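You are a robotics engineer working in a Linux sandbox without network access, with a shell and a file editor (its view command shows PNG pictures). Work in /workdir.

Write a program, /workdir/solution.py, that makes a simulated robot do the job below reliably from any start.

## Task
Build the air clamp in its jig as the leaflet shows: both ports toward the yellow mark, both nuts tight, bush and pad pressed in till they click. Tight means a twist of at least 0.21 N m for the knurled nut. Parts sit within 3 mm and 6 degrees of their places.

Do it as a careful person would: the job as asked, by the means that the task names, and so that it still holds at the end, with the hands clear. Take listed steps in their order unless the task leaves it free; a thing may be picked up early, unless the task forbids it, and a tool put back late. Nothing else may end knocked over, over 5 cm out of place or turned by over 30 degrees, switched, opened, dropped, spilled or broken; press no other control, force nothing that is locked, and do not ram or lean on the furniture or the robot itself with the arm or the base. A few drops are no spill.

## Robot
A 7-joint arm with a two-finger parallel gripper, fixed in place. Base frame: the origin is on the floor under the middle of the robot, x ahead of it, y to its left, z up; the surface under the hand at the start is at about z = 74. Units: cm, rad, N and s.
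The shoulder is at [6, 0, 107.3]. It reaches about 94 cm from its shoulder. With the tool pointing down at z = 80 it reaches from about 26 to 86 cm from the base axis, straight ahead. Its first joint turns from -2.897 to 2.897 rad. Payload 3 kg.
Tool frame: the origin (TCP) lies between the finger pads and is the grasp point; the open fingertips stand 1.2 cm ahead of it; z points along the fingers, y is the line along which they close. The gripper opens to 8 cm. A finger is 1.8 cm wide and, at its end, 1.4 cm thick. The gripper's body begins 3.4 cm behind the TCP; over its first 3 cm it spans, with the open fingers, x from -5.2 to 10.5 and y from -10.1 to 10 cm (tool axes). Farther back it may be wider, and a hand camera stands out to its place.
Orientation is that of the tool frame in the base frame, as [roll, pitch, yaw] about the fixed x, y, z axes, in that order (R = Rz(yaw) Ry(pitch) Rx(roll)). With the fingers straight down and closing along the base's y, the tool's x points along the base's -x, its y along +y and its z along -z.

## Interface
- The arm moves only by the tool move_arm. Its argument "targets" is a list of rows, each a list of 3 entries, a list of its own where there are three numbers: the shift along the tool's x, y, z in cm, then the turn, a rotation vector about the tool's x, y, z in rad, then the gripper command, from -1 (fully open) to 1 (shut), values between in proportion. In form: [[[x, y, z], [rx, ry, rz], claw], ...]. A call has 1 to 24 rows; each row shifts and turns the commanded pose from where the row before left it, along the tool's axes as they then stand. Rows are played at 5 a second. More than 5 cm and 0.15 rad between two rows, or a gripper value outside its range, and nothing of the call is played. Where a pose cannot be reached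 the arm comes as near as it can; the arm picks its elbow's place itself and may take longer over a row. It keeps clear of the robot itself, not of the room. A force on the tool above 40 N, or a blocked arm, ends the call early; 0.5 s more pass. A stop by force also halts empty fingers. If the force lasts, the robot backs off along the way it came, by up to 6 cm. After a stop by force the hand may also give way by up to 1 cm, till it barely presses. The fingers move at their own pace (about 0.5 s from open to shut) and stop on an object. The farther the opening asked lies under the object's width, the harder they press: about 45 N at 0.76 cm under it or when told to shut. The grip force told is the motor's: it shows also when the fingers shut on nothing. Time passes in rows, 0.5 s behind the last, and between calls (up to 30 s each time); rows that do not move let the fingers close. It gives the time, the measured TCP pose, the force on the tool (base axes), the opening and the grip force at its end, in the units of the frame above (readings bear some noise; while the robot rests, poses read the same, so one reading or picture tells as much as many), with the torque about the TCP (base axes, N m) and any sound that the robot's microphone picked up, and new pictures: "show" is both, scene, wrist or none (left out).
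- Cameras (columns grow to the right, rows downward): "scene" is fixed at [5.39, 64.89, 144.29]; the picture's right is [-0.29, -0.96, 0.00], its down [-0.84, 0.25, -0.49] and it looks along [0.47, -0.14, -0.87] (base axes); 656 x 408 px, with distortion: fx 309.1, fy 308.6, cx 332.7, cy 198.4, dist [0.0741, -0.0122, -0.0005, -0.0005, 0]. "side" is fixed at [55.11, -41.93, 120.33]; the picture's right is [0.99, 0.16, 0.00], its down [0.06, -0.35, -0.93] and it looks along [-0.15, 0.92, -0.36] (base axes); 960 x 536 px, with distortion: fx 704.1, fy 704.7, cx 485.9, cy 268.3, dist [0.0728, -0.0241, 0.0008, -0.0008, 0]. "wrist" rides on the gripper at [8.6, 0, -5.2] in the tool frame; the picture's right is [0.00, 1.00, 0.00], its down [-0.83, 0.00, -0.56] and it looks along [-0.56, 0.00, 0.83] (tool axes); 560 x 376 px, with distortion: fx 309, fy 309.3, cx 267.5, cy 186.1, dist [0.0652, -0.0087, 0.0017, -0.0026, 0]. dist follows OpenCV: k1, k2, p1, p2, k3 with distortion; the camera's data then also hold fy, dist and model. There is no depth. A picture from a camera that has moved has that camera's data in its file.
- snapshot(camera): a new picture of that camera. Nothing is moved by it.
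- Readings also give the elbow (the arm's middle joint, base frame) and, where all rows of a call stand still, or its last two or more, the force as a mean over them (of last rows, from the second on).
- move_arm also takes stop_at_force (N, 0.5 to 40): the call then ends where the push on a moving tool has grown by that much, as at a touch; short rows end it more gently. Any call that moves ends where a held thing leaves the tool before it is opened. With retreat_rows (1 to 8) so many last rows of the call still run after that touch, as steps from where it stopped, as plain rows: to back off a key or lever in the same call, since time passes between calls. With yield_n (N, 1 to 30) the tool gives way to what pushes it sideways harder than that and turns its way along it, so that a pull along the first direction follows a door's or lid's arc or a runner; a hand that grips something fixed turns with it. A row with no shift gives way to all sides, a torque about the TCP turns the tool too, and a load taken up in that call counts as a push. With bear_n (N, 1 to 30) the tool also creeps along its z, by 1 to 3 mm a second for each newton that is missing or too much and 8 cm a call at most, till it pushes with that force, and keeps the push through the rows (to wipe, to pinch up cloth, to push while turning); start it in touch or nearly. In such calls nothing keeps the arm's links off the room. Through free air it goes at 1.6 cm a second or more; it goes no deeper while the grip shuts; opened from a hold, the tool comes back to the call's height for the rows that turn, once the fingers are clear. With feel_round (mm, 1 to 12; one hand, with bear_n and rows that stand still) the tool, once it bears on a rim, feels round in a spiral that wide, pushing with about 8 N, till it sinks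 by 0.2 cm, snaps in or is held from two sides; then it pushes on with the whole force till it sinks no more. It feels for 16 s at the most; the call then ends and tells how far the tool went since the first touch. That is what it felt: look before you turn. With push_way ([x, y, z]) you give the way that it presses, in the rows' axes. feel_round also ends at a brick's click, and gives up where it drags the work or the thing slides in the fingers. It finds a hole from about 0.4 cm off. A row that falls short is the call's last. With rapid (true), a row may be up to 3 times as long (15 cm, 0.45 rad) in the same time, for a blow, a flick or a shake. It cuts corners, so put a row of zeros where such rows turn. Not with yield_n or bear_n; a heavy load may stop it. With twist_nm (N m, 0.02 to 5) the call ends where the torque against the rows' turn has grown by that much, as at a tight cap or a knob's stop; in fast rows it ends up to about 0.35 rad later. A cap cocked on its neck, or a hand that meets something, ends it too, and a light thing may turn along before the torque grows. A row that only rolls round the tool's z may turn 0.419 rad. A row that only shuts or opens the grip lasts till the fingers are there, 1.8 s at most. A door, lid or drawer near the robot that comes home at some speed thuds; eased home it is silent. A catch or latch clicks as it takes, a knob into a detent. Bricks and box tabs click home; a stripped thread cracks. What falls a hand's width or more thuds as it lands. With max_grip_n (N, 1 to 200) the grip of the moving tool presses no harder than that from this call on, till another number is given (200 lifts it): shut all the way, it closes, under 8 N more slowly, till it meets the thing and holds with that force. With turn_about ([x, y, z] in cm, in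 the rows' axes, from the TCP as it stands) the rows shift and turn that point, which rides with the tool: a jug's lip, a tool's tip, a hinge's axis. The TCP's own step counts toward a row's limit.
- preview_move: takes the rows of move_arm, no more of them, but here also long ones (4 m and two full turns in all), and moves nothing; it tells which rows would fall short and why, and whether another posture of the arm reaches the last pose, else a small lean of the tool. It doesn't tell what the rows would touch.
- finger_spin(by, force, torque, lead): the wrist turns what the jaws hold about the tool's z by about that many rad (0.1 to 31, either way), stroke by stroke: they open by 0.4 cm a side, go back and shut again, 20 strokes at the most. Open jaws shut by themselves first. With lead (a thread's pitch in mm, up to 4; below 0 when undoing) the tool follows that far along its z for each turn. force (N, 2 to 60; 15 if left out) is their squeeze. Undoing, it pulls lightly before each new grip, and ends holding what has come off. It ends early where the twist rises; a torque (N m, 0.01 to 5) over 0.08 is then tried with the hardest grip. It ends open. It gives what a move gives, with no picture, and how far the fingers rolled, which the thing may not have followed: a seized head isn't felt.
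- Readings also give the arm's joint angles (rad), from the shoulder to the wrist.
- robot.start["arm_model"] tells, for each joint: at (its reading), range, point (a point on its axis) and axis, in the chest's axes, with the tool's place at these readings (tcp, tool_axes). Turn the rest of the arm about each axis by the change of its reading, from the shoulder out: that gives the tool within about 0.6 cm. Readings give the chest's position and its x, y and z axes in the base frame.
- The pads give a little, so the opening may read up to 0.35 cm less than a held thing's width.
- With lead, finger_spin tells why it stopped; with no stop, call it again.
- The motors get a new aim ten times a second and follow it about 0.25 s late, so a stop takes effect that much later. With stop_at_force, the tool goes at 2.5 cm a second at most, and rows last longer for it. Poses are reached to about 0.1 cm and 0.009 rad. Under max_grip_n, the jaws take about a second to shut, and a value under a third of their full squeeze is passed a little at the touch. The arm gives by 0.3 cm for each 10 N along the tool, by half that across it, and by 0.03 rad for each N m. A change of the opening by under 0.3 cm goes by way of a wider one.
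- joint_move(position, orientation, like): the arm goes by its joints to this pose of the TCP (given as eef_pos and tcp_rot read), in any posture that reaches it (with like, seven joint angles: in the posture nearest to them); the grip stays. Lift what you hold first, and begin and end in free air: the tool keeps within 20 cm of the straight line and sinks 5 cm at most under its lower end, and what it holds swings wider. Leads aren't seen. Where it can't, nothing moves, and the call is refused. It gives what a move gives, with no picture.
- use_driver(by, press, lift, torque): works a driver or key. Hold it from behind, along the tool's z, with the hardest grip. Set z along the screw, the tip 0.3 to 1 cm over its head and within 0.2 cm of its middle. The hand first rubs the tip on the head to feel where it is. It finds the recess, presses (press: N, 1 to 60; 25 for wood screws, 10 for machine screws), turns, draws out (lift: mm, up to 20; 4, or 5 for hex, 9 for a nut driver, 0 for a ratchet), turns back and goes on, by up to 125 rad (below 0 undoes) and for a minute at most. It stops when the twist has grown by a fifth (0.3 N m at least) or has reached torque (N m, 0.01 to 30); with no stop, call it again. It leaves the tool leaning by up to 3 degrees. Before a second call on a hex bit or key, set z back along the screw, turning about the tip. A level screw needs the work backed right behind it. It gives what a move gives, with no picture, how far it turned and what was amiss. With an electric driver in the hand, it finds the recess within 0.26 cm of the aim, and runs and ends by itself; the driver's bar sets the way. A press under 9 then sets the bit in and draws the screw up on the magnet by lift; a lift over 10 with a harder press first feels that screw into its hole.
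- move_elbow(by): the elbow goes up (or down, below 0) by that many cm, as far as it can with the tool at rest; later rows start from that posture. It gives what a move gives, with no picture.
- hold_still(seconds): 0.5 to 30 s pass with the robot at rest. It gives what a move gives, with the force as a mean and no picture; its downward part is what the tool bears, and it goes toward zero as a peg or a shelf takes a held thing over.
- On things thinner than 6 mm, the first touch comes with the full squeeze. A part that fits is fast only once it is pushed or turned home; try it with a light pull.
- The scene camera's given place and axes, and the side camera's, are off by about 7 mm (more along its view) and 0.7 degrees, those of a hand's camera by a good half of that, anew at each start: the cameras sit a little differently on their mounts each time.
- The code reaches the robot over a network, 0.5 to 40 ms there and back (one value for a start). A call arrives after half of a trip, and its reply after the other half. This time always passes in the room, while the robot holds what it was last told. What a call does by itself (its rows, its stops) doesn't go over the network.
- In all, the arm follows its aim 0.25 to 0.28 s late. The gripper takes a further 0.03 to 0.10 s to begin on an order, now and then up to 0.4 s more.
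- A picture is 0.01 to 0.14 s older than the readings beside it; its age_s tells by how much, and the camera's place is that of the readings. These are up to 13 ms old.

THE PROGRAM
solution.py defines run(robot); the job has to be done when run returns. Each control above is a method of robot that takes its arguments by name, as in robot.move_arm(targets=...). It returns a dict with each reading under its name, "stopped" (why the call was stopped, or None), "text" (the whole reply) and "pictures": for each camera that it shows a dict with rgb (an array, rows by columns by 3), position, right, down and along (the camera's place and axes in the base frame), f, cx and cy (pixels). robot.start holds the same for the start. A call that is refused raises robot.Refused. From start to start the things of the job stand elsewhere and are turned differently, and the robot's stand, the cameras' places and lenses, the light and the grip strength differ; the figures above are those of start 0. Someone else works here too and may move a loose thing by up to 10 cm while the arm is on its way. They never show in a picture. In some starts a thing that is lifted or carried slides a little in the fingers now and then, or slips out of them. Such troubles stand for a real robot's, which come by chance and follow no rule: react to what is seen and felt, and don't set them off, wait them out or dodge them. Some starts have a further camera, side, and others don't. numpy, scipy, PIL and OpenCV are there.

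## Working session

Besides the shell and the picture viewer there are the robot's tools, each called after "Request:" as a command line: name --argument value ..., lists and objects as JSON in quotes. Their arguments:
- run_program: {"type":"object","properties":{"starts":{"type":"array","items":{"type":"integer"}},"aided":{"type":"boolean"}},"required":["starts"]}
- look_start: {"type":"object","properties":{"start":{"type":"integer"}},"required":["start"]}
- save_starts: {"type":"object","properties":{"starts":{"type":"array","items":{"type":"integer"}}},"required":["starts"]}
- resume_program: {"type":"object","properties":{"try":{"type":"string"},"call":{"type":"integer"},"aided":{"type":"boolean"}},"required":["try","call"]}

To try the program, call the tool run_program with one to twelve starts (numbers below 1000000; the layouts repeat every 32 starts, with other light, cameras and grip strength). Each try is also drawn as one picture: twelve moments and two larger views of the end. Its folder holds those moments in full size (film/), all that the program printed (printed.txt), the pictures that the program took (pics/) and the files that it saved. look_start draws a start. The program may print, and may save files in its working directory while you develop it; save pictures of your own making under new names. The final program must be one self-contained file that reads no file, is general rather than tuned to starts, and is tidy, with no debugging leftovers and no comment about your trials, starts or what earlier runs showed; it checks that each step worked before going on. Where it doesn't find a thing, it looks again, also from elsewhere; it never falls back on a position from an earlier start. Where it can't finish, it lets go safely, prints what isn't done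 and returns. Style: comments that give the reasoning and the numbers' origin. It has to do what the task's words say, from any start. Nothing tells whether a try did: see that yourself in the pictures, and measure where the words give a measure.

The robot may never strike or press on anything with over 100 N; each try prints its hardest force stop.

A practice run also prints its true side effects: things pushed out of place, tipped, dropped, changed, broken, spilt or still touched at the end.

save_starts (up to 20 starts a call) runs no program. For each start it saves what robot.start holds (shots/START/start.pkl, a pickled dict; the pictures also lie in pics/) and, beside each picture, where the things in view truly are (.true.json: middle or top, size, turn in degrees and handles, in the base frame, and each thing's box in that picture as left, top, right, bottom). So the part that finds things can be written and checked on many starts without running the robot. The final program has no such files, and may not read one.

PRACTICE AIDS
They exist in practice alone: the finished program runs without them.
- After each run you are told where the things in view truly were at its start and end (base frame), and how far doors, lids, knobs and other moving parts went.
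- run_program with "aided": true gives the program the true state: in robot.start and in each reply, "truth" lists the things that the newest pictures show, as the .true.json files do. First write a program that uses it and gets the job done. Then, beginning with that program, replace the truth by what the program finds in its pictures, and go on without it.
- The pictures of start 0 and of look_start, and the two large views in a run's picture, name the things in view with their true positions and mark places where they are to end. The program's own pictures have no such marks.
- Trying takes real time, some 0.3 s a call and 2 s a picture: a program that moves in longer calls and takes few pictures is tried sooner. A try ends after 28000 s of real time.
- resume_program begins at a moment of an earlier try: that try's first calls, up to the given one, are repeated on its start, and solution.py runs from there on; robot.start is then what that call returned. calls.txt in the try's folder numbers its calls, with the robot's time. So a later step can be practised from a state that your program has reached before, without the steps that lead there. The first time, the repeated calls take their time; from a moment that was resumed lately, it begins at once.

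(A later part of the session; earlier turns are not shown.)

Request:
run_program --starts '[78,79,80,81,82,83,84,85]'

```text
start 78: the program ran to its end; ended at 1090 s after 295 calls; force stops 0; side effects: clamp barrel on the floor; picture: runs/034_start78/film.png
truly, at the start (base frame, cm): rear end block middle [27.0, 64.7, 80.6], turned -131.0 degrees; buffer ring middle [36.0, 29.4, 74.4], turned 66.0 degrees; cylinder barrel middle [35.8, 45.8, 78.0], turned 56.0 degrees; piston rod middle [24.0, 44.2, 80.3], turned 100.0 degrees; stroke spacer middle [65.6, 45.6, 75.0], turned -148.0 degrees; buffer ring middle [52.7, 51.7, 74.4], turned -5.0 degrees; front end block middle [66.8, 17.8, 75.3], turned -112.0 degrees; flat washer middle [58.3, 54.4, 76.0], turned -35.0 degrees; flat washer middle [61.9, 51.9, 76.0], turned -35.0 degrees; rod bush middle [60.8, 26.6, 75.1], turned 92.0 degrees; pressure pad middle [40.9, 35.3, 75.0], turned 135.0 degrees; knurled nut middle [75.1, 39.5, 74.9], turned 150.0 degrees; knurled nut middle [50.0, 26.7, 74.9], turned 146.0 degrees
truly, at the end (base frame, cm): rear end block middle [49.3, 41.5, 81.6], turned -45.0 degrees; buffer ring middle [49.9, 42.1, 78.0], turned 100.0 degrees; cylinder barrel middle [34.3, 12.5, 2.4], turned 90.0 degrees; piston rod middle [24.0, 44.2, 80.3], turned 100.0 degrees; stroke spacer middle [65.6, 45.6, 75.0], turned -148.0 degrees; buffer ring middle [52.7, 51.7, 74.4], turned -5.0 degrees; front end block middle [66.8, 17.8, 75.3], turned -112.0 degrees; flat washer middle [58.3, 54.4, 76.0], turned -35.0 degrees; flat washer middle [61.9, 51.9, 76.0], turned -35.0 degrees; rod bush middle [60.8, 26.6, 75.1], turned 92.0 degrees; pressure pad middle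 [40.9, 35.3, 75.0], turned 135.0 degrees; knurled nut middle [75.1, 39.5, 74.9], turned 150.0 degrees; knurled nut middle [50.0, 26.7, 74.9], turned 146.0 degrees
barrel: the barrel is not in its place.
Stopped: not found: barrel. Not done: barrel, piston, spacer, second ring, front block, bush, first washer, second washer, first nut, second nut, tightening, pad.

start 79: the program ran to its end; ended at 448 s after 186 calls; force stops 0; side effects: none; picture: runs/034_start79/film.png
truly, at the start (base frame, cm): rear end block middle [50.3, 58.1, 80.6], turned 77.0 degrees; buffer ring middle [41.2, 73.4, 74.4], turned 105.0 degrees; cylinder barrel middle [29.4, 55.9, 78.0], turned -33.0 degrees; piston rod middle [35.4, 61.5, 80.3], turned 88.0 degrees; stroke spacer middle [37.0, 43.2, 75.0], turned -24.0 degrees; buffer ring middle [45.9, 36.7, 74.4], turned 105.0 degrees; front end block middle [69.8, 31.9, 75.3], turned -121.0 degrees; flat washer middle [65.8, 51.4, 76.0], turned -53.0 degrees; flat washer middle [68.4, 47.9, 76.0], turned -53.0 degrees; rod bush middle [44.0, 29.7, 75.1], turned -2.0 degrees; pressure pad middle [61.2, 25.5, 75.0], turned -35.0 degrees; knurled nut middle [66.5, 14.7, 74.9], turned -146.0 degrees; knurled nut middle [50.0, 27.2, 74.9], turned -23.0 degrees
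truly, at the end (base frame, cm): rear end block middle [56.3, 41.4, 81.6], turned -45.0 degrees; buffer ring middle [41.8, 73.4, 74.4], turned 106.0 degrees; cylinder barrel middle [56.9, 42.0, 81.0], turned -33.0 degrees; piston rod middle [56.9, 42.0, 84.7], turned 53.0 degrees; stroke spacer middle [57.0, 42.0, 81.0], turned -39.0 degrees; buffer ring middle [56.9, 42.0, 78.0], turned 102.0 degrees; front end block middle [69.8, 31.9, 75.3], turned -121.0 degrees; flat washer middle [65.8, 51.4, 76.0], turned -53.0 degrees; flat washer middle [68.4, 47.9, 76.0], turned -53.0 degrees; rod bush middle [44.0, 29.7, 75.1], turned -2.0 degrees; pressure pad middle [61.2, 25.5, 75.0], turned -35.0 degrees; knurled nut middle [66.5, 14.7, 74.9], turned -146.0 degrees; knurled nut middle [50.0, 27.2, 74.9], turned -23.0 degrees; washer holder middle [67.1, 49.7, 75.2], turned -53.0 degrees
truly, parts that move: top tool cabinet drawer slides from 0 (shut) to 375 (open) mm: 0 at the start, 0 to 0 on the way, 0 at the end; second tool cabinet drawer slides from 0 (shut) to 375 (open) mm: 0 at the start, 0 to 0 on the way, 0 at the end
second ring: stopped on the way: the held thing left the tool (test).
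Stopped: not found: ring. Not done: second ring, front block, bush, first washer, second washer, first nut, second nut, tightening, pad.

start 80: the program ran to its end; ended at 514 s after 187 calls; force stops 0; side effects: none; picture: runs/034_start80/film.png
truly, at the start (base frame, cm): rear end block middle [35.4, 64.3, 80.6], turned -69.0 degrees; buffer ring middle [53.3, 58.6, 74.4], turned -64.0 degrees; cylinder barrel middle [24.5, 52.3, 78.0], turned -63.0 degrees; piston rod middle [44.1, 54.0, 80.3], turned -62.0 degrees; stroke spacer middle [38.2, 34.2, 75.0], turned 10.0 degrees; buffer ring middle [33.9, 46.7, 74.4], turned -126.0 degrees; front end block middle [58.1, 20.1, 75.3], turned 45.0 degrees; flat washer middle [56.9, 49.1, 76.0], turned -49.0 degrees; flat washer middle [59.8, 45.8, 76.0], turned -49.0 degrees; rod bush middle [41.2, 45.2, 75.1], turned -33.0 degrees; pressure pad middle [50.3, 51.0, 75.0], turned -109.0 degrees; knurled nut middle [61.1, 8.3, 74.9], turned -143.0 degrees; knurled nut middle [41.2, 26.8, 74.9], turned 78.0 degrees; washer holder middle [58.4, 47.5, 75.2], turned -49.0 degrees
truly, at the end (base frame, cm): rear end block middle [52.8, 38.0, 81.6], turned -45.0 degrees; buffer ring middle [53.3, 58.6, 74.4], turned -64.0 degrees; cylinder barrel middle [24.5, 52.3, 78.0], turned -63.0 degrees; piston rod middle [44.1, 54.0, 80.3], turned -62.0 degrees; stroke spacer middle [38.2, 34.2, 75.0], turned 10.0 degrees; buffer ring middle [50.4, 39.8, 77.7], turned 145.0 degrees; front end block middle [58.1, 20.1, 75.3], turned 45.0 degrees; flat washer middle [56.9, 49.1, 76.0], turned -49.0 degrees; flat washer middle [59.8, 45.8, 76.0], turned -49.0 degrees; rod bush middle [41.2, 45.2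, 75.1], turned -33.0 degrees; pressure pad middle [50.3, 51.0, 75.0], turned -109.0 degrees; knurled nut middle [61.1, 8.3, 74.9], turned -143.0 degrees; knurled nut middle [41.2, 26.8, 74.9], turned 78.0 degrees; washer holder middle [58.4, 47.5, 75.2], turned -49.0 degrees; leaflet middle [71.4, 62.3, 87.3], turned -39.0 degrees
first ring: the ring is not in its place.
Stopped: there is no room for the hand at the ring. Not done: first ring, barrel, piston, spacer, second ring, front block, bush, first washer, second washer, first nut, second nut, tightening, pad.

start 81: the program ran to its end; ended at 1453 s after 543 calls; force stops 0; side effects: none; picture: runs/034_start81/film.png
truly, at the start (base frame, cm): rear end block middle [35.7, 56.5, 80.6], turned 62.0 degrees; buffer ring middle [48.1, 18.6, 74.4], turned -132.0 degrees; cylinder barrel middle [26.5, 60.1, 78.0], turned -134.0 degrees; piston rod middle [16.0, 57.4, 80.3], turned 178.0 degrees; stroke spacer middle [54.6, 32.8, 75.0], turned 45.0 degrees; buffer ring middle [33.0, 67.0, 74.4], turned 22.0 degrees; front end block middle [57.9, 26.1, 75.3], turned -131.0 degrees; flat washer middle [52.8, 47.5, 76.0], turned -64.0 degrees; flat washer middle [54.8, 43.6, 76.0], turned -64.0 degrees; rod bush middle [33.5, 34.0, 75.1], turned 114.0 degrees; pressure pad middle [26.3, 45.0, 75.0], turned 10.0 degrees; knurled nut middle [28.8, 26.9, 74.9], turned 47.0 degrees; knurled nut middle [53.7, 13.0, 74.9], turned -155.0 degrees; washer holder middle [53.8, 45.6, 75.2], turned -64.0 degrees; leaflet middle [62.6, 61.9, 87.3], turned -35.0 degrees
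truly, at the end (base frame, cm): rear end block middle [42.2, 41.5, 81.6], turned -45.0 degrees; buffer ring middle [42.8, 42.1, 78.0], turned 102.0 degrees; cylinder barrel middle [45.3, 50.0, 76.3], turned -144.0 degrees; piston rod middle [42.9, 41.8, 84.7], turned -84.0 degrees; stroke spacer middle [42.9, 41.8, 81.0], turned 13.0 degrees; buffer ring middle [42.8, 41.8, 82.4], turned 43.0 degrees; front end block middle [42.2, 41.5, 84.1], turned -45.0 degrees; flat washer middle [52.8, 47.5, 76.0], turned -64.0 degrees; flat washer middle [54.8, 43.6, 76.0], turned -64.0 degrees; rod bush middle [33.5, 34.0, 75.1], turned 114.0 degrees; pressure pad middle [26.3, 45.0, 75.0], turned 10.0 degrees; knurled nut middle [28.8, 26.9, 74.9], turned 47.0 degrees; knurled nut middle [53.7, 13.0, 74.9], turned -155.0 degrees; leaflet middle [63.6, 63.4, 87.3], turned -38.0 degrees; washer holder middle [53.8, 45.6, 75.2], turned -64.0 degrees
truly, parts that move: top tool cabinet drawer slides from 0 (shut) to 375 (open) mm: 0 at the start, 0 to 0 on the way, 0 at the end
rear block: the rear block slipped out.
piston: the piston is not in its place.
spacer: stopped on the way: stopped in row 8: the held thing left the tool; the commanded pose is now the measured one.
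spacer: the fingers missed the spacer.
front block: the front block is not in its place.
Stopped: not found: front block. Not done: front block, bush, first washer, second washer, first nut, second nut, tightening, pad.

start 82: the program ran to its end; ended at 633 s after 253 calls; force stops 0; side effects: none; picture: runs/034_start82/film.png
truly, at the start (base frame, cm): rear end block middle [39.7, 54.6, 80.6], turned -101.0 degrees; buffer ring middle [40.1, 16.7, 74.4], turned 138.0 degrees; cylinder barrel middle [54.6, 12.2, 78.0], turned 35.0 degrees; piston rod middle [36.5, 41.3, 80.3], turned 172.0 degrees; stroke spacer middle [34.5, 31.3, 75.0], turned -26.0 degrees; buffer ring middle [74.0, 8.6, 74.4], turned -72.0 degrees; front end block middle [70.0, 19.8, 75.3], turned 69.0 degrees; flat washer middle [60.8, 42.2, 76.0], turned -37.0 degrees; flat washer middle [64.4, 39.6, 76.0], turned -37.0 degrees; rod bush middle [41.3, 28.7, 75.1], turned 119.0 degrees; pressure pad middle [44.7, 19.2, 75.0], turned -112.0 degrees; knurled nut middle [57.9, 47.9, 74.9], turned -126.0 degrees; knurled nut middle [82.5, 14.7, 74.9], turned 138.0 degrees
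truly, at the end (base frame, cm): rear end block middle [52.8, 30.9, 81.6], turned -45.0 degrees; buffer ring middle [40.1, 16.7, 74.4], turned 138.0 degrees; cylinder barrel middle [54.6, 12.2, 78.0], turned 35.0 degrees; piston rod middle [36.5, 41.3, 80.3], turned 172.0 degrees; stroke spacer middle [34.5, 31.3, 75.0], turned -26.0 degrees; buffer ring middle [55.1, 29.7, 77.8], turned -151.0 degrees; front end block middle [70.0, 19.8, 75.3], turned 69.0 degrees; flat washer middle [60.8, 42.2, 76.0], turned -37.0 degrees; flat washer middle [64.4, 39.6, 76.0], turned -37.0 degrees; rod bush middle [41.3, 28.7, 75.1], turned 119.0 degrees; pressure pad middle [44.7, 19.2, 75.0], turned -112.0 degrees; knurled nut middle [57.9, 47.9, 74.9], turned -126.0 degrees; knurled nut middle [82.5, 14.7, 74.9], turned 138.0 degrees; washer holder middle [62.6, 40.9, 75.2], turned -37.0 degrees; leaflet middle [78.2, 51.6, 87.3], turned -44.0 degrees
rear block: the rear block touched something above its place.
first ring: the ring is not in its place.
Stopped: a fallen part does not stay upright. Not done: first ring, barrel, piston, spacer, second ring, front block, bush, first washer, second washer, first nut, second nut, tightening, pad.

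start 83: the program ran to its end; ended at 1363 s after 580 calls; force stops 1, the hardest at 41 N; side effects: none; picture: runs/034_start83/film.png
truly, at the start (base frame, cm): rear end block middle [41.2, 57.7, 80.6], turned 145.0 degrees; buffer ring middle [26.4, 53.9, 74.4], turned -49.0 degrees; cylinder barrel middle [49.1, 73.6, 78.0], turned -68.0 degrees; piston rod middle [32.3, 40.1, 80.3], turned 61.0 degrees; stroke spacer middle [75.7, 40.0, 75.0], turned 99.0 degrees; buffer ring middle [60.0, 62.6, 74.4], turned -145.0 degrees; front end block middle [82.1, 26.8, 75.3], turned -164.0 degrees; flat washer middle [63.5, 55.7, 76.0], turned -79.0 degrees; flat washer middle [64.3, 51.4, 76.0], turned -79.0 degrees; rod bush middle [33.1, 50.2, 75.1], turned -116.0 degrees; pressure pad middle [52.5, 24.6, 75.0], turned 154.0 degrees; knurled nut middle [65.0, 29.8, 74.9], turned 92.0 degrees; knurled nut middle [74.6, 12.8, 74.9], turned -76.0 degrees
truly, at the end (base frame, cm): rear end block middle [56.4, 41.5, 81.6], turned -45.0 degrees; buffer ring middle [57.1, 42.1, 82.4], turned -87.0 degrees; cylinder barrel middle [57.0, 42.1, 81.0], turned -65.0 degrees; piston rod middle [57.0, 42.1, 84.7], turned 37.0 degrees; stroke spacer middle [57.0, 42.1, 81.0], turned 104.0 degrees; buffer ring middle [57.0, 42.1, 78.0], turned -121.0 degrees; front end block middle [56.4, 41.6, 85.7], turned -45.0 degrees; flat washer middle [53.8, 45.1, 87.2], turned -73.0 degrees; flat washer middle [60.1, 39.0, 87.2], turned -15.0 degrees; rod bush middle [57.0, 42.1, 86.7], turned -141.0 degrees; pressure pad middle [61.0, 19.3, 75.0], turned 145.0 degrees; knurled nut middle [62.0, 35.9, 75.9], turned 164.0 degrees; knurled nut middle [53.9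, 45.2, 88.4], turned -28.0 degrees; washer holder middle [63.8, 53.5, 75.2], turned -79.0 degrees
first ring: the ring is not in its place.
first ring: stopped on the way: the held thing left the tool (test).
second washer: the washer is not in its place.
second nut: stopped on the way: the held thing left the tool (test).
second nut: stopped on the way: stopped in row 7: the force on the tool passed its limit at 41 N (the readings are from after the stop); the commanded pose is now the measured one.
Stopped: there is no room for the hand at the nut. Not done: second nut, tightening, pad.

start 84: the program ran to its end; ended at 1306 s after 621 calls; force stops 0; side effects: none; picture: runs/034_start84/film.png
truly, at the start (base frame, cm): rear end block middle [44.0, 59.7, 80.6], turned -36.0 degrees; buffer ring middle [52.4, 27.7, 74.4], turned -162.0 degrees; cylinder barrel middle [23.7, 63.1, 78.0], turned 12.0 degrees; piston rod middle [26.7, 51.0, 80.3], turned 35.0 degrees; stroke spacer middle [65.4, 34.0, 75.0], turned 123.0 degrees; buffer ring middle [52.4, 20.3, 74.4], turned -139.0 degrees; front end block middle [76.9, 29.2, 75.3], turned -55.0 degrees; flat washer middle [61.9, 47.1, 76.0], turned -49.0 degrees; flat washer middle [64.8, 43.8, 76.0], turned -49.0 degrees; rod bush middle [35.8, 49.0, 75.1], turned -141.0 degrees; pressure pad middle [67.6, 17.0, 75.0], turned 93.0 degrees; knurled nut middle [39.1, 33.1, 74.9], turned -158.0 degrees; knurled nut middle [60.5, 36.9, 74.9], turned 114.0 degrees
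truly, at the end (base frame, cm): rear end block middle [49.2, 41.5, 81.6], turned -45.0 degrees; buffer ring middle [49.9, 42.1, 82.4], turned -150.0 degrees; cylinder barrel middle [49.8, 42.1, 81.0], turned -20.0 degrees; piston rod middle [49.9, 42.1, 84.7], turned 9.0 degrees; stroke spacer middle [49.9, 42.1, 81.0], turned 105.0 degrees; buffer ring middle [49.9, 42.1, 78.0], turned 52.0 degrees; front end block middle [49.3, 41.4, 85.7], turned -46.0 degrees; flat washer middle [52.9, 38.8, 87.2], turned -18.0 degrees; flat washer middle [46.8, 45.2, 87.2], turned -112.0 degrees; rod bush middle [49.9, 42.0, 86.8], turned -35.0 degrees; pressure pad middle [49.9, 42.1, 91.0], turned 119.0 degrees; knurled nut middle [46.8, 45.2, 88.3], turned -84.0 degrees; knurled nut middle [52.9, 38.9, 88.3], turned 160.0 degrees; washer holder middle [63.3, 45.5, 75.2], turned -49.0 degrees; leaflet middle [65.8, 68.3, 87.3], turned -37.0 degrees
truly, parts that move: top tool cabinet drawer slides from 0 (shut) to 375 (open) mm: 0 at the start, 0 to 0 on the way, 0 at the end
first ring: stopped on the way: the held thing left the tool (test).
bush: stopped on the way: the held thing left the tool (test).

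start 85: the program ran to its end; ended at 2558 s after 958 calls; force stops 0; side effects: none; picture: runs/034_start85/film.png
truly, at the start (base frame, cm): rear end block middle [42.0, 48.2, 80.6], turned -22.0 degrees; buffer ring middle [29.0, 55.1, 74.4], turned 165.0 degrees; cylinder barrel middle [62.5, 26.1, 78.0], turned 48.0 degrees; piston rod middle [53.8, 56.5, 80.3], turned 74.0 degrees; stroke spacer middle [54.1, 21.0, 75.0], turned 167.0 degrees; buffer ring middle [34.6, 41.8, 74.4], turned -55.0 degrees; front end block middle [82.5, 25.4, 75.3], turned 163.0 degrees; flat washer middle [77.0, 45.8, 76.0], turned -41.0 degrees; flat washer middle [80.4, 42.9, 76.0], turned -41.0 degrees; rod bush middle [55.4, 35.7, 75.1], turned -114.0 degrees; pressure pad middle [73.0, 41.8, 75.0], turned 14.0 degrees; knurled nut middle [58.7, 31.1, 74.9], turned -133.0 degrees; knurled nut middle [71.2, 20.5, 74.9], turned 65.0 degrees
truly, at the end (base frame, cm): rear end block middle [63.4, 41.4, 81.6], turned -45.0 degrees; buffer ring middle [64.0, 42.0, 82.4], turned 132.0 degrees; cylinder barrel middle [64.0, 42.0, 81.0], turned 69.0 degrees; piston rod middle [63.9, 42.0, 84.7], turned 55.0 degrees; stroke spacer middle [63.9, 42.0, 81.0], turned 167.0 degrees; buffer ring middle [63.9, 42.0, 78.0], turned 82.0 degrees; front end block middle [63.3, 41.4, 85.7], turned -45.0 degrees; flat washer middle [60.8, 45.1, 87.5], turned -55.0 degrees; flat washer middle [61.8, 43.7, 87.2], turned -156.0 degrees; rod bush middle [63.9, 42.0, 86.8], turned -90.0 degrees; pressure pad middle [45.6, 36.8, 75.0], turned 66.0 degrees; knurled nut middle [58.7, 31.1, 74.9], turned -133.0 degrees; knurled nut middle [71.2, 20.5, 74.9], turned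 65.0 degrees; leaflet middle [88.9, 60.6, 87.3], turned -43.0 degrees; washer holder middle [78.8, 44.2, 75.2], turned -41.0 degrees
spacer: the spacer is not where it was.
first washer: stopped on the way: out of reach.
first washer: the washer is not in its place.
Stopped: a fallen part does not stay upright. Not done: first washer, second washer, first nut, second nut, tightening, pad.
```

```bash
cd /workdir; ls; wc -l src/*.py; cat mk.sh; cat tmp/dr.sh; ls runs | tail -20
```

```text
mk.sh
pics
runs
shots
solution.py
src
start0
tmp
   339 src/a_geometry.py
   493 src/b_vision.py
   195 src/c_arm.py
   132 src/d_room.py
   160 src/e_plan.py
   469 src/f_job.py
   305 src/g_build.py
   233 src/z_dev.py
  2326 total
#!/bin/sh
# mk.sh [python line for the dev part]
cd /workdir && cat src/[a-g]_*.py > tmp/final.py && cat tmp/final.py src/z_dev.py | python3 -c "
import sys; print(sys.stdin.read().replace('#DEV#', sys.argv[1] if len(sys.argv) > 1 else ''), end='')" "$@" > solution.py && python3 -c "import solution" && python3 -m pyflakes tmp/final.py 2>/dev/null; true
#!/bin/sh
grep -n "^> attempt\|^!!\|^< examine\|^> stand_up\|^> dislodge\|^> search\|leant\|drop at\|^< lower\|^< pick\|Traceback\|find \[" /workdir/runs/$1*/log.txt | cut -c1-${W:-150}
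031_start76
031_start77
032_start34
032_start40
032_start44
032_start49
032_start65
032_start75
033_start34
033_start44
033_start49
033_start75
034_start78
034_start79
034_start80
034_start81
034_start82
034_start83
034_start84
034_start85
```

```bash
cd /workdir; cat src/f_job.py
```

```text
# ------------------------------------------------------------------------------------ handling

KINDS = ["rear block", "front block", "barrel", "piston", "ring", "ring", "spacer", "bush", "nut", "nut",
         "pad", "holder"]
CLEAR_Z = 30.0                  # over the bench: the fingers then pass over leaflet and cabinet
PEGS, PEG_SEAT = (-2.2, 2.2), 1.8            # where the washers lie on their holder


class Worker:
    """Knows where the parts are; fetches, carries and puts them down."""

    def __init__(self, robot):
        self.robot, self.arm = robot, Arm(robot)
        self.bench_z, self.room, self.jig, self.held = BENCH_Z, None, None, None
        self.parts, self.wanted = [], list(KINDS)
        self.barred = []                             # tool poses that the arm could not get down to

    def loose(self, kind):
        return [part for part in self.parts if part.kind == kind and not part.fitted]

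    def missing(self):
        kinds = list(self.wanted)
        for part in self.parts:
            if part.kind in kinds:
                kinds.remove(part.kind)
        return kinds

    # ---- looking

    def look(self):
        return self.arm.view(self.held)

    def look_from(self, tool):
        """For views from high up; one that falls a little short does as well."""
        self.straighten(tool)
        stopped = self.arm.play(self.arm.swing(tool), look=True)
        if stopped and not self.arm.stuck:
            raise Trouble("stopped while looking round: " + stopped)
        self.arm.reckon()
        return self.look()

    def over(self, direction, radius, height=33.0):
        """Tipped back by 0.3 rad, the camera looks nearly straight down."""
        place = SHOULDER * (1, 1, 0) + polar(direction, radius) + UP * (self.bench_z + height)
        return Pose(place, tool_axes(direction, -0.3))

    def aimed_at(self, point, twist, lean, distance):
        R = tool_axes(bearing(point) + twist, lean)
        camera = Pose(R=R) @ self.arm.mount.pose
        return Pose(point - distance * camera.R[:, 2] - camera.p, R)

    def overview(self, shift=0.0):
        """Seven overlapping views of the bench round the jig; `shift` gives other standpoints."""
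        middle = bearing(self.jig.pose.p) + 0.15 * shift
        return [self.look_from(self.over(middle + turn, radius - 5 * abs(shift))) for turn, radius in
                ((-0.5, 46), (0, 44), (0.5, 46), (0.45, 66), (0.15, 66), (-0.15, 66), (-0.45, 66))]

    def rise(self, height):
        aim = self.arm.aim
        self.arm.play(self.arm.line(aim.shifted(UP * max(self.bench_z + height - aim.p[2], 0.0)), 2.5))

    def survey(self):
        """Finds the jig, calibrates the camera on it, then finds the parts and the bench's borders."""
        self.rise(36.0)
        start = bearing(self.arm.tool.p)
        for radius, turn in [(r, t) for r in (52, 64, 42) for t in (0.0, 0.5, -0.5, 1.0, -1.0, 1.5, -1.5)]:
            self.jig = find_jig(self.look_from(self.over(start + turn, radius, 36.0)), self.bench_z)
            if self.jig:
                break
        else:
            raise Trouble("the jig was not found")
        self.jig.fitted, self.parts = True, [self.jig]
        views = self.overview()
        # Seen with the hand turned all ways, the jig shows up the error of the camera's mount.
        close = [self.look_from(self.aimed_at(self.jig.pose.p + UP, *how)) for how in
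                 ((-1.3, 0.0, 29), (0, -0.35, 26), (1.5, -0.1, 28), (3.0, -0.5, 26), (2.6, 0.05, 30))]
        fit([self.jig], close, freedom=(1, 1, 0.1, 0, 0, 0.2), search=16, radii=(4, 3, 3, 2, 1.5),
            mount_freedom=(0.4,) * 3 + (0.012,) * 3)
        views += close
        for _ in range(3):
            self.find_missing(views)
            fit(self.parts, views, self.parts, freedom=(1, 1, 0.05, 0, 0, 0.2), search=0, radii=(2, 2, 1.5, 1.5),
                mount_freedom=(0.2,) * 3 + (0.006,) * 3)
            self.parts = [part for part in self.parts if part.fitted or support(part, views, self.parts)[0] > 0.62]
            if not self.missing():
                break
        self.bench_z = float(np.median([part.pose.p[2] for part in self.parts]))
        for part in self.parts:
            part.pose.p[2] = self.bench_z
        self.room = Room(views, self.jig, self.parts)
        if self.missing():
            self.search()
        self.wanted += ["washer"] * len(PEGS)
        self.parts += [Part("washer", Pose(), peg) for peg in PEGS]
        self.follow_holder()

    def find_missing(self, views):
        self.parts += find_parts(self.missing(), views, Plan(self.jig.pose.p, 50.0, 0.15), self.bench_z, self.parts)

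    def follow_holder(self):
        """Black on black, the washers hardly show; they are where their holder's pegs are."""
        for part in self.loose("washer"):
            if part.peg:
                part.pose = self.loose("holder")[0].pose @ standing(part.peg, 0, PEG_SEAT)

    def check_pegs(self):
        """A washer may have dropped back onto a peg. It shows 0.6 of its outline there, a bare peg 0.25."""
        holder = self.loose("holder")[0]
        views = self.views_of(holder.middle, 21.0)
        fit([holder], views, self.parts)
        for peg in set(PEGS) - {part.peg for part in self.parts}:
            washer = Part("washer", holder.pose @ standing(peg, 0, PEG_SEAT), peg)
            if "washer" in self.missing() and support(washer, views, self.parts)[0] > 0.42:
                self.parts.append(washer)

    def gone(self, part, views):
        """Whether a loose part's place is in plain view, and the part is not there."""
        if part.fitted or part.held or part.peg:
            return False
        score, seen = support(part, views, self.parts)
        return seen > 0.7 and score < 0.3

    def floors(self):
        """The bench and the other level faces that a dropped part may lie on: (height, test for points)."""
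        def over(part):
            return lambda points: (np.abs(part.pose.local(points)[..., :2]) < FACES[part.kind][:2]).all(-1)

        return [(self.bench_z, lambda points: self.room.inset(points) > 0.6)] + [
            (part.pose.p[2] + FACES[part.kind][2], over(part))
            for part in self.parts if part.kind in FACES and part.pose.tilt < ASKEW]

    def views_of(self, point, nearest):
        """Views of a point from three sides, each from as near as the hand has room."""
        spheres, views = self.obstacles(), []
        for twist in (-1.0, 0.9, 2.8):
            tools = (self.aimed_at(point, twist, lean, distance)
                     for distance in np.arange(nearest, 50.0, 3.0) for lean in (0.0, -0.3, 0.3))
            tool = next((t for t in tools if reachable(t) and clearance(t, 8.0, spheres, self.bench_z) > 2.0), None)
            if tool:
                with suppress(Mishap):
                    self.travel(tool, 8.0)
                views.append(self.look())
        return views

    def examine(self, guess):
        """Finds out from close by whether a part is about there, and how it lies."""
        self.parts.append(guess)                     # the hand has to keep off it
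        views = self.views_of(guess.middle, 20.0 + guess.shape.reach)
        self.parts.remove(guess)
        if guess.kind in RESTS:
            plan = Plan(guess.middle, 3.0 + guess.shape.reach, 0.15)
            places = stray_places(guess.kind, views, plan, self.floors(), self.parts)
            part = recognise(guess, places[:2], views, self.parts)
        else:
            part = recognise_block(guess, views, self.parts)
        if part:
            self.parts.append(part)
        return part

    def search(self, near=None):
        """Looks for what has been moved or dropped: round `near`, all over the bench, on the jig, and again."""
        plan, tried = Plan(self.jig.pose.p, 50.0, 0.15), []
        self.rise(CLEAR_Z)
        for shift in (None, 0.0, "jig", 1.0, -1.0)[near is None:]:
            if shift is None:
                radius = np.clip(apart(near, SHOULDER) - 6.0, 38.0, 66.0)
                views = [self.look_from(self.over(bearing(near) + side / radius, radius - back, CLEAR_Z))
                         for side, back in ((-11.0, 0.0), (0.0, 6.0), (11.0, 0.0))]
            else:
                views = self.views_of(self.jig.pose.p + UP * 5.0, 30.0) if shift == "jig" else self.overview(shift)
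            self.parts = [part for part in self.parts if not self.gone(part, views)]
            self.parts += find_parts([kind for kind in self.missing() if kind not in RESTS], views, plan,
                                     self.bench_z, self.parts)
            if "washer" in self.missing() and self.loose("holder") and shift in (None, 0.0):
                self.check_pegs()
            for kind in [kind for kind in GRIPS if kind in self.missing()]:
                guesses = find_parts([kind], views, plan, self.bench_z, self.parts)
                guesses += [Part(kind, Pose(place)) for place in stray_places(kind, views, plan, self.floors(), self.parts)]
                fresh = (guess for guess in guesses if kind in self.missing()
                         and all(apart(guess.pose.p, place) > 1.5 for other, place in tried if other == kind))
                for guess in islice(fresh, 3):
                    tried.append((kind, guess.pose.p))
                    self.examine(guess)
            self.rise(CLEAR_Z)
            if not self.missing():
                return self.follow_holder()
        raise Trouble("not found: " + ", ".join(self.missing()))

    # ---- moving

    def obstacles(self, without=(), extra=()):
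        """Spheres on everything that stands. The hand comes from above, so it cannot go under an overhang."""
        found = [self.room.spheres]
        for part in [*self.parts, *extra]:
            if not part.held and part not in without:
                drops = np.arange(0.0, max(part.floor - self.bench_z, 0.1), 2.5)
                found += [part.spheres(part.pose.shifted(-UP * drop)) for drop in drops]
        return np.vstack(found)

    def straighten(self, goal):
        """From a joint's end or a flipped wrist, rows may not find the way back; a joint move does."""
        arm = self.arm
        if arm.stuck or (arm.flipped and pointing(goal)[0] < 0.4):
            self.rise(CLEAR_Z + 5.0)                 # it may sink by 5 cm on the way
            arm.unwind(self.bench_z + CLEAR_Z + 5.0)

    def route(self, goal):
        """The pose to rise to, and the swing from there to over the goal: as low as hand and load can pass."""
        aim, spheres = self.arm.aim, self.obstacles()

        def free(tool):
            gap = clearance(tool, 8.0, spheres, self.bench_z)
            if self.held:
                shape = self.held.shape
                body = np.c_[shape.low, shape.high].reshape(1, 6)
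                gap = min(gap, box_gap(body, spheres_in(tool @ self.held.pose, spheres, 20.0)))
            return gap > 1.8

        z = max(min(aim.p[2], self.bench_z + 20.0), goal.p[2])
        while True:
            start = Pose([*aim.p[:2], max(z, aim.p[2])], aim.R)
            across = self.arm.swing(Pose([*goal.p[:2], z], goal.R), start)
            if z >= self.bench_z + CLEAR_Z or all(map(free, across)):
                return start, across
            z += 2.0

    def travel(self, goal, opening=None):
        """Up, round and down to the goal; a second time, from the plain posture, if the arm gets stuck."""
        arm = self.arm
        for _ in range(2):
            self.straighten(goal)
            start, across = self.route(goal)
            stopped = arm.play(arm.line(start, 2.5), rest=1)
            if opening:                              # only now: lower down the fingers may lack the room
                arm.set_opening(opening)
            stopped = stopped or arm.play(across, rest=1)
            if not stopped:
                arm.raise_elbow()
                stopped = arm.play(arm.line(goal, 1.6), look=True)
            if not arm.stuck:
                break
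        if stopped or arm.leaning:
            raise Mishap("stopped on the way: " + (stopped or "the arm touched something"))
        arm.reckon()

    # ---- taking

    def astray(self, part):
        """Whether a loose part has fallen over, or has landed on the jig or the clamp."""
        return not part.fitted and (part.pose.tilt > ASKEW or (part.floor > self.bench_z + 0.5 and not part.peg))

    def options(self, part, pose, play=None, without=(), extra=()):
        spheres = self.obstacles([part, *without], extra)
        if pose is part.pose and self.astray(part) and part.kind in RESTS:
            options = (drags if part.lodged else cross_grips)(part, spheres, self.bench_z)
        else:
            options = grip_options(part, pose, play or GRIPS[part.kind].play, spheres, self.bench_z)
        return {key: (merit, tool) for key, (merit, tool) in options.items()
                if not any(tool.resembles(other) for other in self.barred)}

    def movable(self):
        return [part for part in self.parts if part.kind in GRIPS and not (part.fitted or self.astray(part))]

    def make_room(self, part, pose, play=None):
        """The ways to get at the part at `pose`; loose parts that leave it none are first moved aside."""
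        def gap(tool, other, there):
            return clearance(tool, GRIPS[part.kind].width + 1.6, other.spheres(there), -np.inf)

        for _ in range(3):
            options = self.options(part, pose, play)
            if options:
                return options
            movable = [other for other in self.movable() if other is not part]
            ways = sorted(self.options(part, pose, play, movable).values(), key=lambda way: -way[0])
            if not ways:
                break
            _, tool = min(ways, key=lambda way: sum(gap(way[1], other, other.pose) < 0.5 for other in movable))
            for other in movable:
                if gap(tool, other, other.pose) < 0.5:
                    self.restage(other, lambda there, _: gap(tool, other, there) > 2.5)
        raise Trouble("there is no room for the hand at the " + part.kind)

    def restage(self, part, suits):
        """Carries a part to the roomiest place for which suits(pose, ways to hold it there) holds."""
        take = self.options(part, part.pose)
        turns = (0.0,) if GRIPS[part.kind].turns is None else (0.0, np.pi, np.pi / 2, -np.pi / 2)
        for place, turn in product(self.free_places(part)[:40], turns):
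            pose = standing(*place, bearing(place) + turn)
            there = self.options(part, pose)
            pairs = pairings(take, there)
            if pairs and suits(pose, there):
                self.pick(part, pairs[0][1])
                return self.set_down(pose, pairs[0][2])
        raise Trouble("there is no place to put the " + part.kind)

    def stand_up(self, part):
        """Puts a stray part on the bench, tipped toward upright; one that lies upside down needs this twice."""
        part.lodged = not self.options(part, part.pose, None, self.movable())
        if part.lodged:
            return self.dislodge(part)
        holds = [(merit, tool.inverse() @ part.pose) for merit, tool in self.make_room(part, part.pose).values()]
        hold, pose, tool = landing(part, holds, self.free_places(part)[:12], self.obstacles([part]), self.bench_z)
        self.pick(part, part.pose @ hold.inverse())
        self.set_down(pose, tool)
        self.settle(part)

    def dislodge(self, part):
        """Draws a part that no grip gets at off whatever it leans on, and finds it again."""
        arm = self.arm
        (_, *stroke), (_, tool) = max(self.make_room(part, part.pose).items(), key=lambda option: option[1][0])
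        self.travel(tool.shifted(UP * 5.0), 0.1)
        arm.feel(tool.shifted(UP * 0.5), 4.0)
        arm.feel(tool.shifted(-UP * 0.6), 3.0, 0.8)
        arm.play(arm.line(arm.aim.shifted(stroke), 0.2), bear_n=3.0, push_way=(-UP @ tool.R).tolist())
        arm.feel(arm.aim.shifted(UP * 5.0), 10.0)
        self.parts.remove(part)
        self.search(part.middle)

    def settle(self, part):
        """A round part that was let go askew is looked at anew: it may have dropped either way, or rolled."""
        if part.kind in RESTS:
            self.parts.remove(part)
            tilt = min(RESTS[part.kind], key=lambda rest: abs(rest - part.pose.tilt))
            if not self.examine(resting(part.kind, np.r_[part.middle[:2], self.bench_z], tilt, part.azimuth)):
                self.search(part.pose.p)

    def fetch(self, kind, put):
        """Takes a loose part in one of the ways that `put` offers; returns the tool pose for putting it.

        Where no way of holding it suits both places, it is first set down somewhere roomier.
        """
        for _ in range(3):
            takes = [(part, self.options(part, part.pose)) for part in self.loose(kind)]
            choices = [(*pair, part) for part, take in takes for pair in pairings(take, put)[:1]]
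            if choices:
                _, take, tool, part = max(choices, key=lambda choice: choice[0])
                self.pick(part, take)
                return tool
            part, take = max(takes, key=lambda entry: len(entry[1]))
            if take:
                self.restage(part, lambda _, there: any(there[key][0] > put[key][0] - 0.3 for key in put if key in there))
            else:
                self.make_room(part, part.pose)
        raise Trouble("there is no way to carry the " + kind)

    def free_places(self, part):
        """Places on the bench in easy reach and well inside its borders, the roomiest first."""
        spheres, middle = self.obstacles([part]), bearing(self.jig.pose.p)
        places = [SHOULDER * (1, 1, 0) + polar(middle + turn, radius) + UP * self.bench_z
                  for turn in np.arange(-0.6, 0.61, 0.08) for radius in range(42, 70, 4)]
        room = [min(np.hypot(*(spheres[:, :2] - place[:2]).T).min(), self.room.inset(place) - 2.0, 12.0)
                - 0.03 * apart(place, part.world(self.arm.tool).p) for place in places]
        return [places[k] for k in np.argsort(room)[::-1]]

    def locate(self, part, views, search):
        """Refits a part that is about to be taken, and makes sure that it is there."""
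        shown = self.loose("holder")[0] if part.peg else part
        fit([shown], views, self.parts, search=search)
        if support(shown, views[-1:], self.parts)[0] < 0.35:
            self.parts.remove(shown)
            raise Mishap("the " + shown.kind + " is not where it was")
        self.follow_holder()

    def pick(self, part, tool):
        arm, grip = self.arm, GRIPS[part.kind]
        offset = part.pose.inverse() @ tool.shifted(-0.22 * UP * bool(part.peg))     # room for a deeper grip
        self.travel(tool.shifted(UP * 7.0), grip.width + 2 * grip.play)
        views = [self.look()]
        self.locate(part, views, 10)
        goal = part.pose @ offset
        if arm.feel(goal, 6.0, look=True) or arm.leaning:
            if arm.tool.p[2] > goal.p[2] + 0.3 or arm.leaning:
                self.barred.append(goal)
                raise Mishap("the arm touched something on its way to the " + part.kind)
            offset = part.pose.inverse() @ Pose([*goal.p[:2], arm.tool.p[2] + 0.05], goal.R)
        views.append(self.look())
        self.locate(part, views, 0)
        arm.trim(lambda: (part.pose @ offset).p - arm.tool.p, 0.1)
        arm.claw = 1.0
        arm.play([], rest=3)
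        if not -0.45 < arm.opening - grip.width < 0.2:
            arm.set_opening(grip.width + 2 * grip.play)
            arm.play([], rest=3)
            self.parts.remove(part)
            raise Mishap("the fingers missed the " + part.kind)
        part.pose, part.held, part.peg, self.held = arm.tool.inverse() @ part.pose, True, None, part
        arm.play(arm.line(arm.aim.shifted(UP * 3.0), 1.0), look=True)
        self.measure_held(self.look())

    def holding(self):
        return self.arm.opening > GRIPS[self.held.kind].width - 0.6

    def measure_held(self, view):
        """One picture tells little of depth and tilt, so these are kept unless the part has plainly slid."""
        part, before = self.held, self.held.pose
        if not self.holding():
            raise Mishap("the " + part.kind + " slipped out")
        fit([part], [view], self.parts, (0.3, 0.3, 0.3, 0.1, 0.1, 0.02), search=16)
        slid, score = part.pose, support(part, [view], self.parts)[0]
        part.pose = before
        fit([part], [view], self.parts, (0.1, 0.1, 0, 0.01, 0.01, 0.01), search=8)
        gain = score - support(part, [view], self.parts)[0]
        if gain > (-0.03 if abs(before.local(slid.p)[2]) > 0.25 else 0.15):
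            part.pose = slid
        view.carried = [Part(part.kind, part.world(view.tool))]
        if (before.inverse() @ part.pose).tilt > 0.1:
            raise Mishap("the " + part.kind + " has tipped in the fingers")

    # ---- putting

    def tool_for(self, pose, planned):
        """The tool pose near the planned one that brings the held part to this pose."""
        part = self.held
        if GRIPS[part.kind].turns is None:           # a round part may be turned any way
            axis = (planned @ part.pose).R[:, 2]
            pose = Pose(pose.p, rotation(np.cross(axis, pose.R[:, 2])) @ (planned @ part.pose).R)
        return pose @ part.pose.inverse()

    def height(self):
        return self.held.world(self.arm.tool).p[2]

    def lower(self, z, force=6.0, speed=1.2):
        """Lowers the held part by feel until its underside is at z; True if it touched before."""
        return self.arm.feel(self.arm.aim.shifted(UP * (z - self.height())), force, speed, rest=2)

    def let_go(self, pose, play=0.3):
        """Takes the load off the part, opens the fingers and rises; the part is then at about `pose`."""
        arm, part = self.arm, self.held
        if arm.aim.p[2] < arm.tool.p[2] - 0.12:
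            arm.play([Pose([*arm.aim.p[:2], arm.tool.p[2]], arm.aim.R)], rest=1)
        arm.set_opening(GRIPS[part.kind].width + 2 * play)
        arm.play([], rest=2)
        part.pose, part.held, self.held = pose, False, None
        if arm.feel(arm.aim.shifted(UP * 5.0), 10.0, look=True):
            raise Mishap("the hand caught on something as it left the " + part.kind)

    def set_down(self, pose, planned):
        """Puts the held part on the bench."""
        self.travel(self.tool_for(pose.shifted(UP * 2.0), planned))
        self.measure_held(self.look())
        sink = tips_height(self.arm.tool) - self.bench_z         # the fingertips may reach below the part
        self.lower(max(pose.p[2] - 0.4, self.height() - sink), 4.0)
        self.let_go(Pose([*self.held.world(self.arm.tool).p[:2], pose.p[2]], pose.R), 0.5)

    def empty_hand(self):
        """Puts down what the hand still holds; what has slipped out counts as missing."""
        arm, part = self.arm, self.held
        arm.play([], rest=3)
        if part and self.holding():
            _, pose, tool = landing(part, [(0.0, part.pose)], self.free_places(part)[:12], self.obstacles(), self.bench_z)
            self.set_down(pose, tool)
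            self.settle(part)
        elif part:
            self.parts.remove(part)
            self.held = None

    def recover(self):
        """After a mishap: empties the hand, finds out anew where things are and stands up what has fallen."""
        near = self.arm.tool.p
        self.empty_hand()
        self.search(near)
        for _ in range(6):
            fallen = [part for part in self.parts if part.kind in GRIPS and self.astray(part)]
            if not fallen:
                return
            self.stand_up(fallen[0])
        raise Trouble("a fallen part does not stay upright")
```

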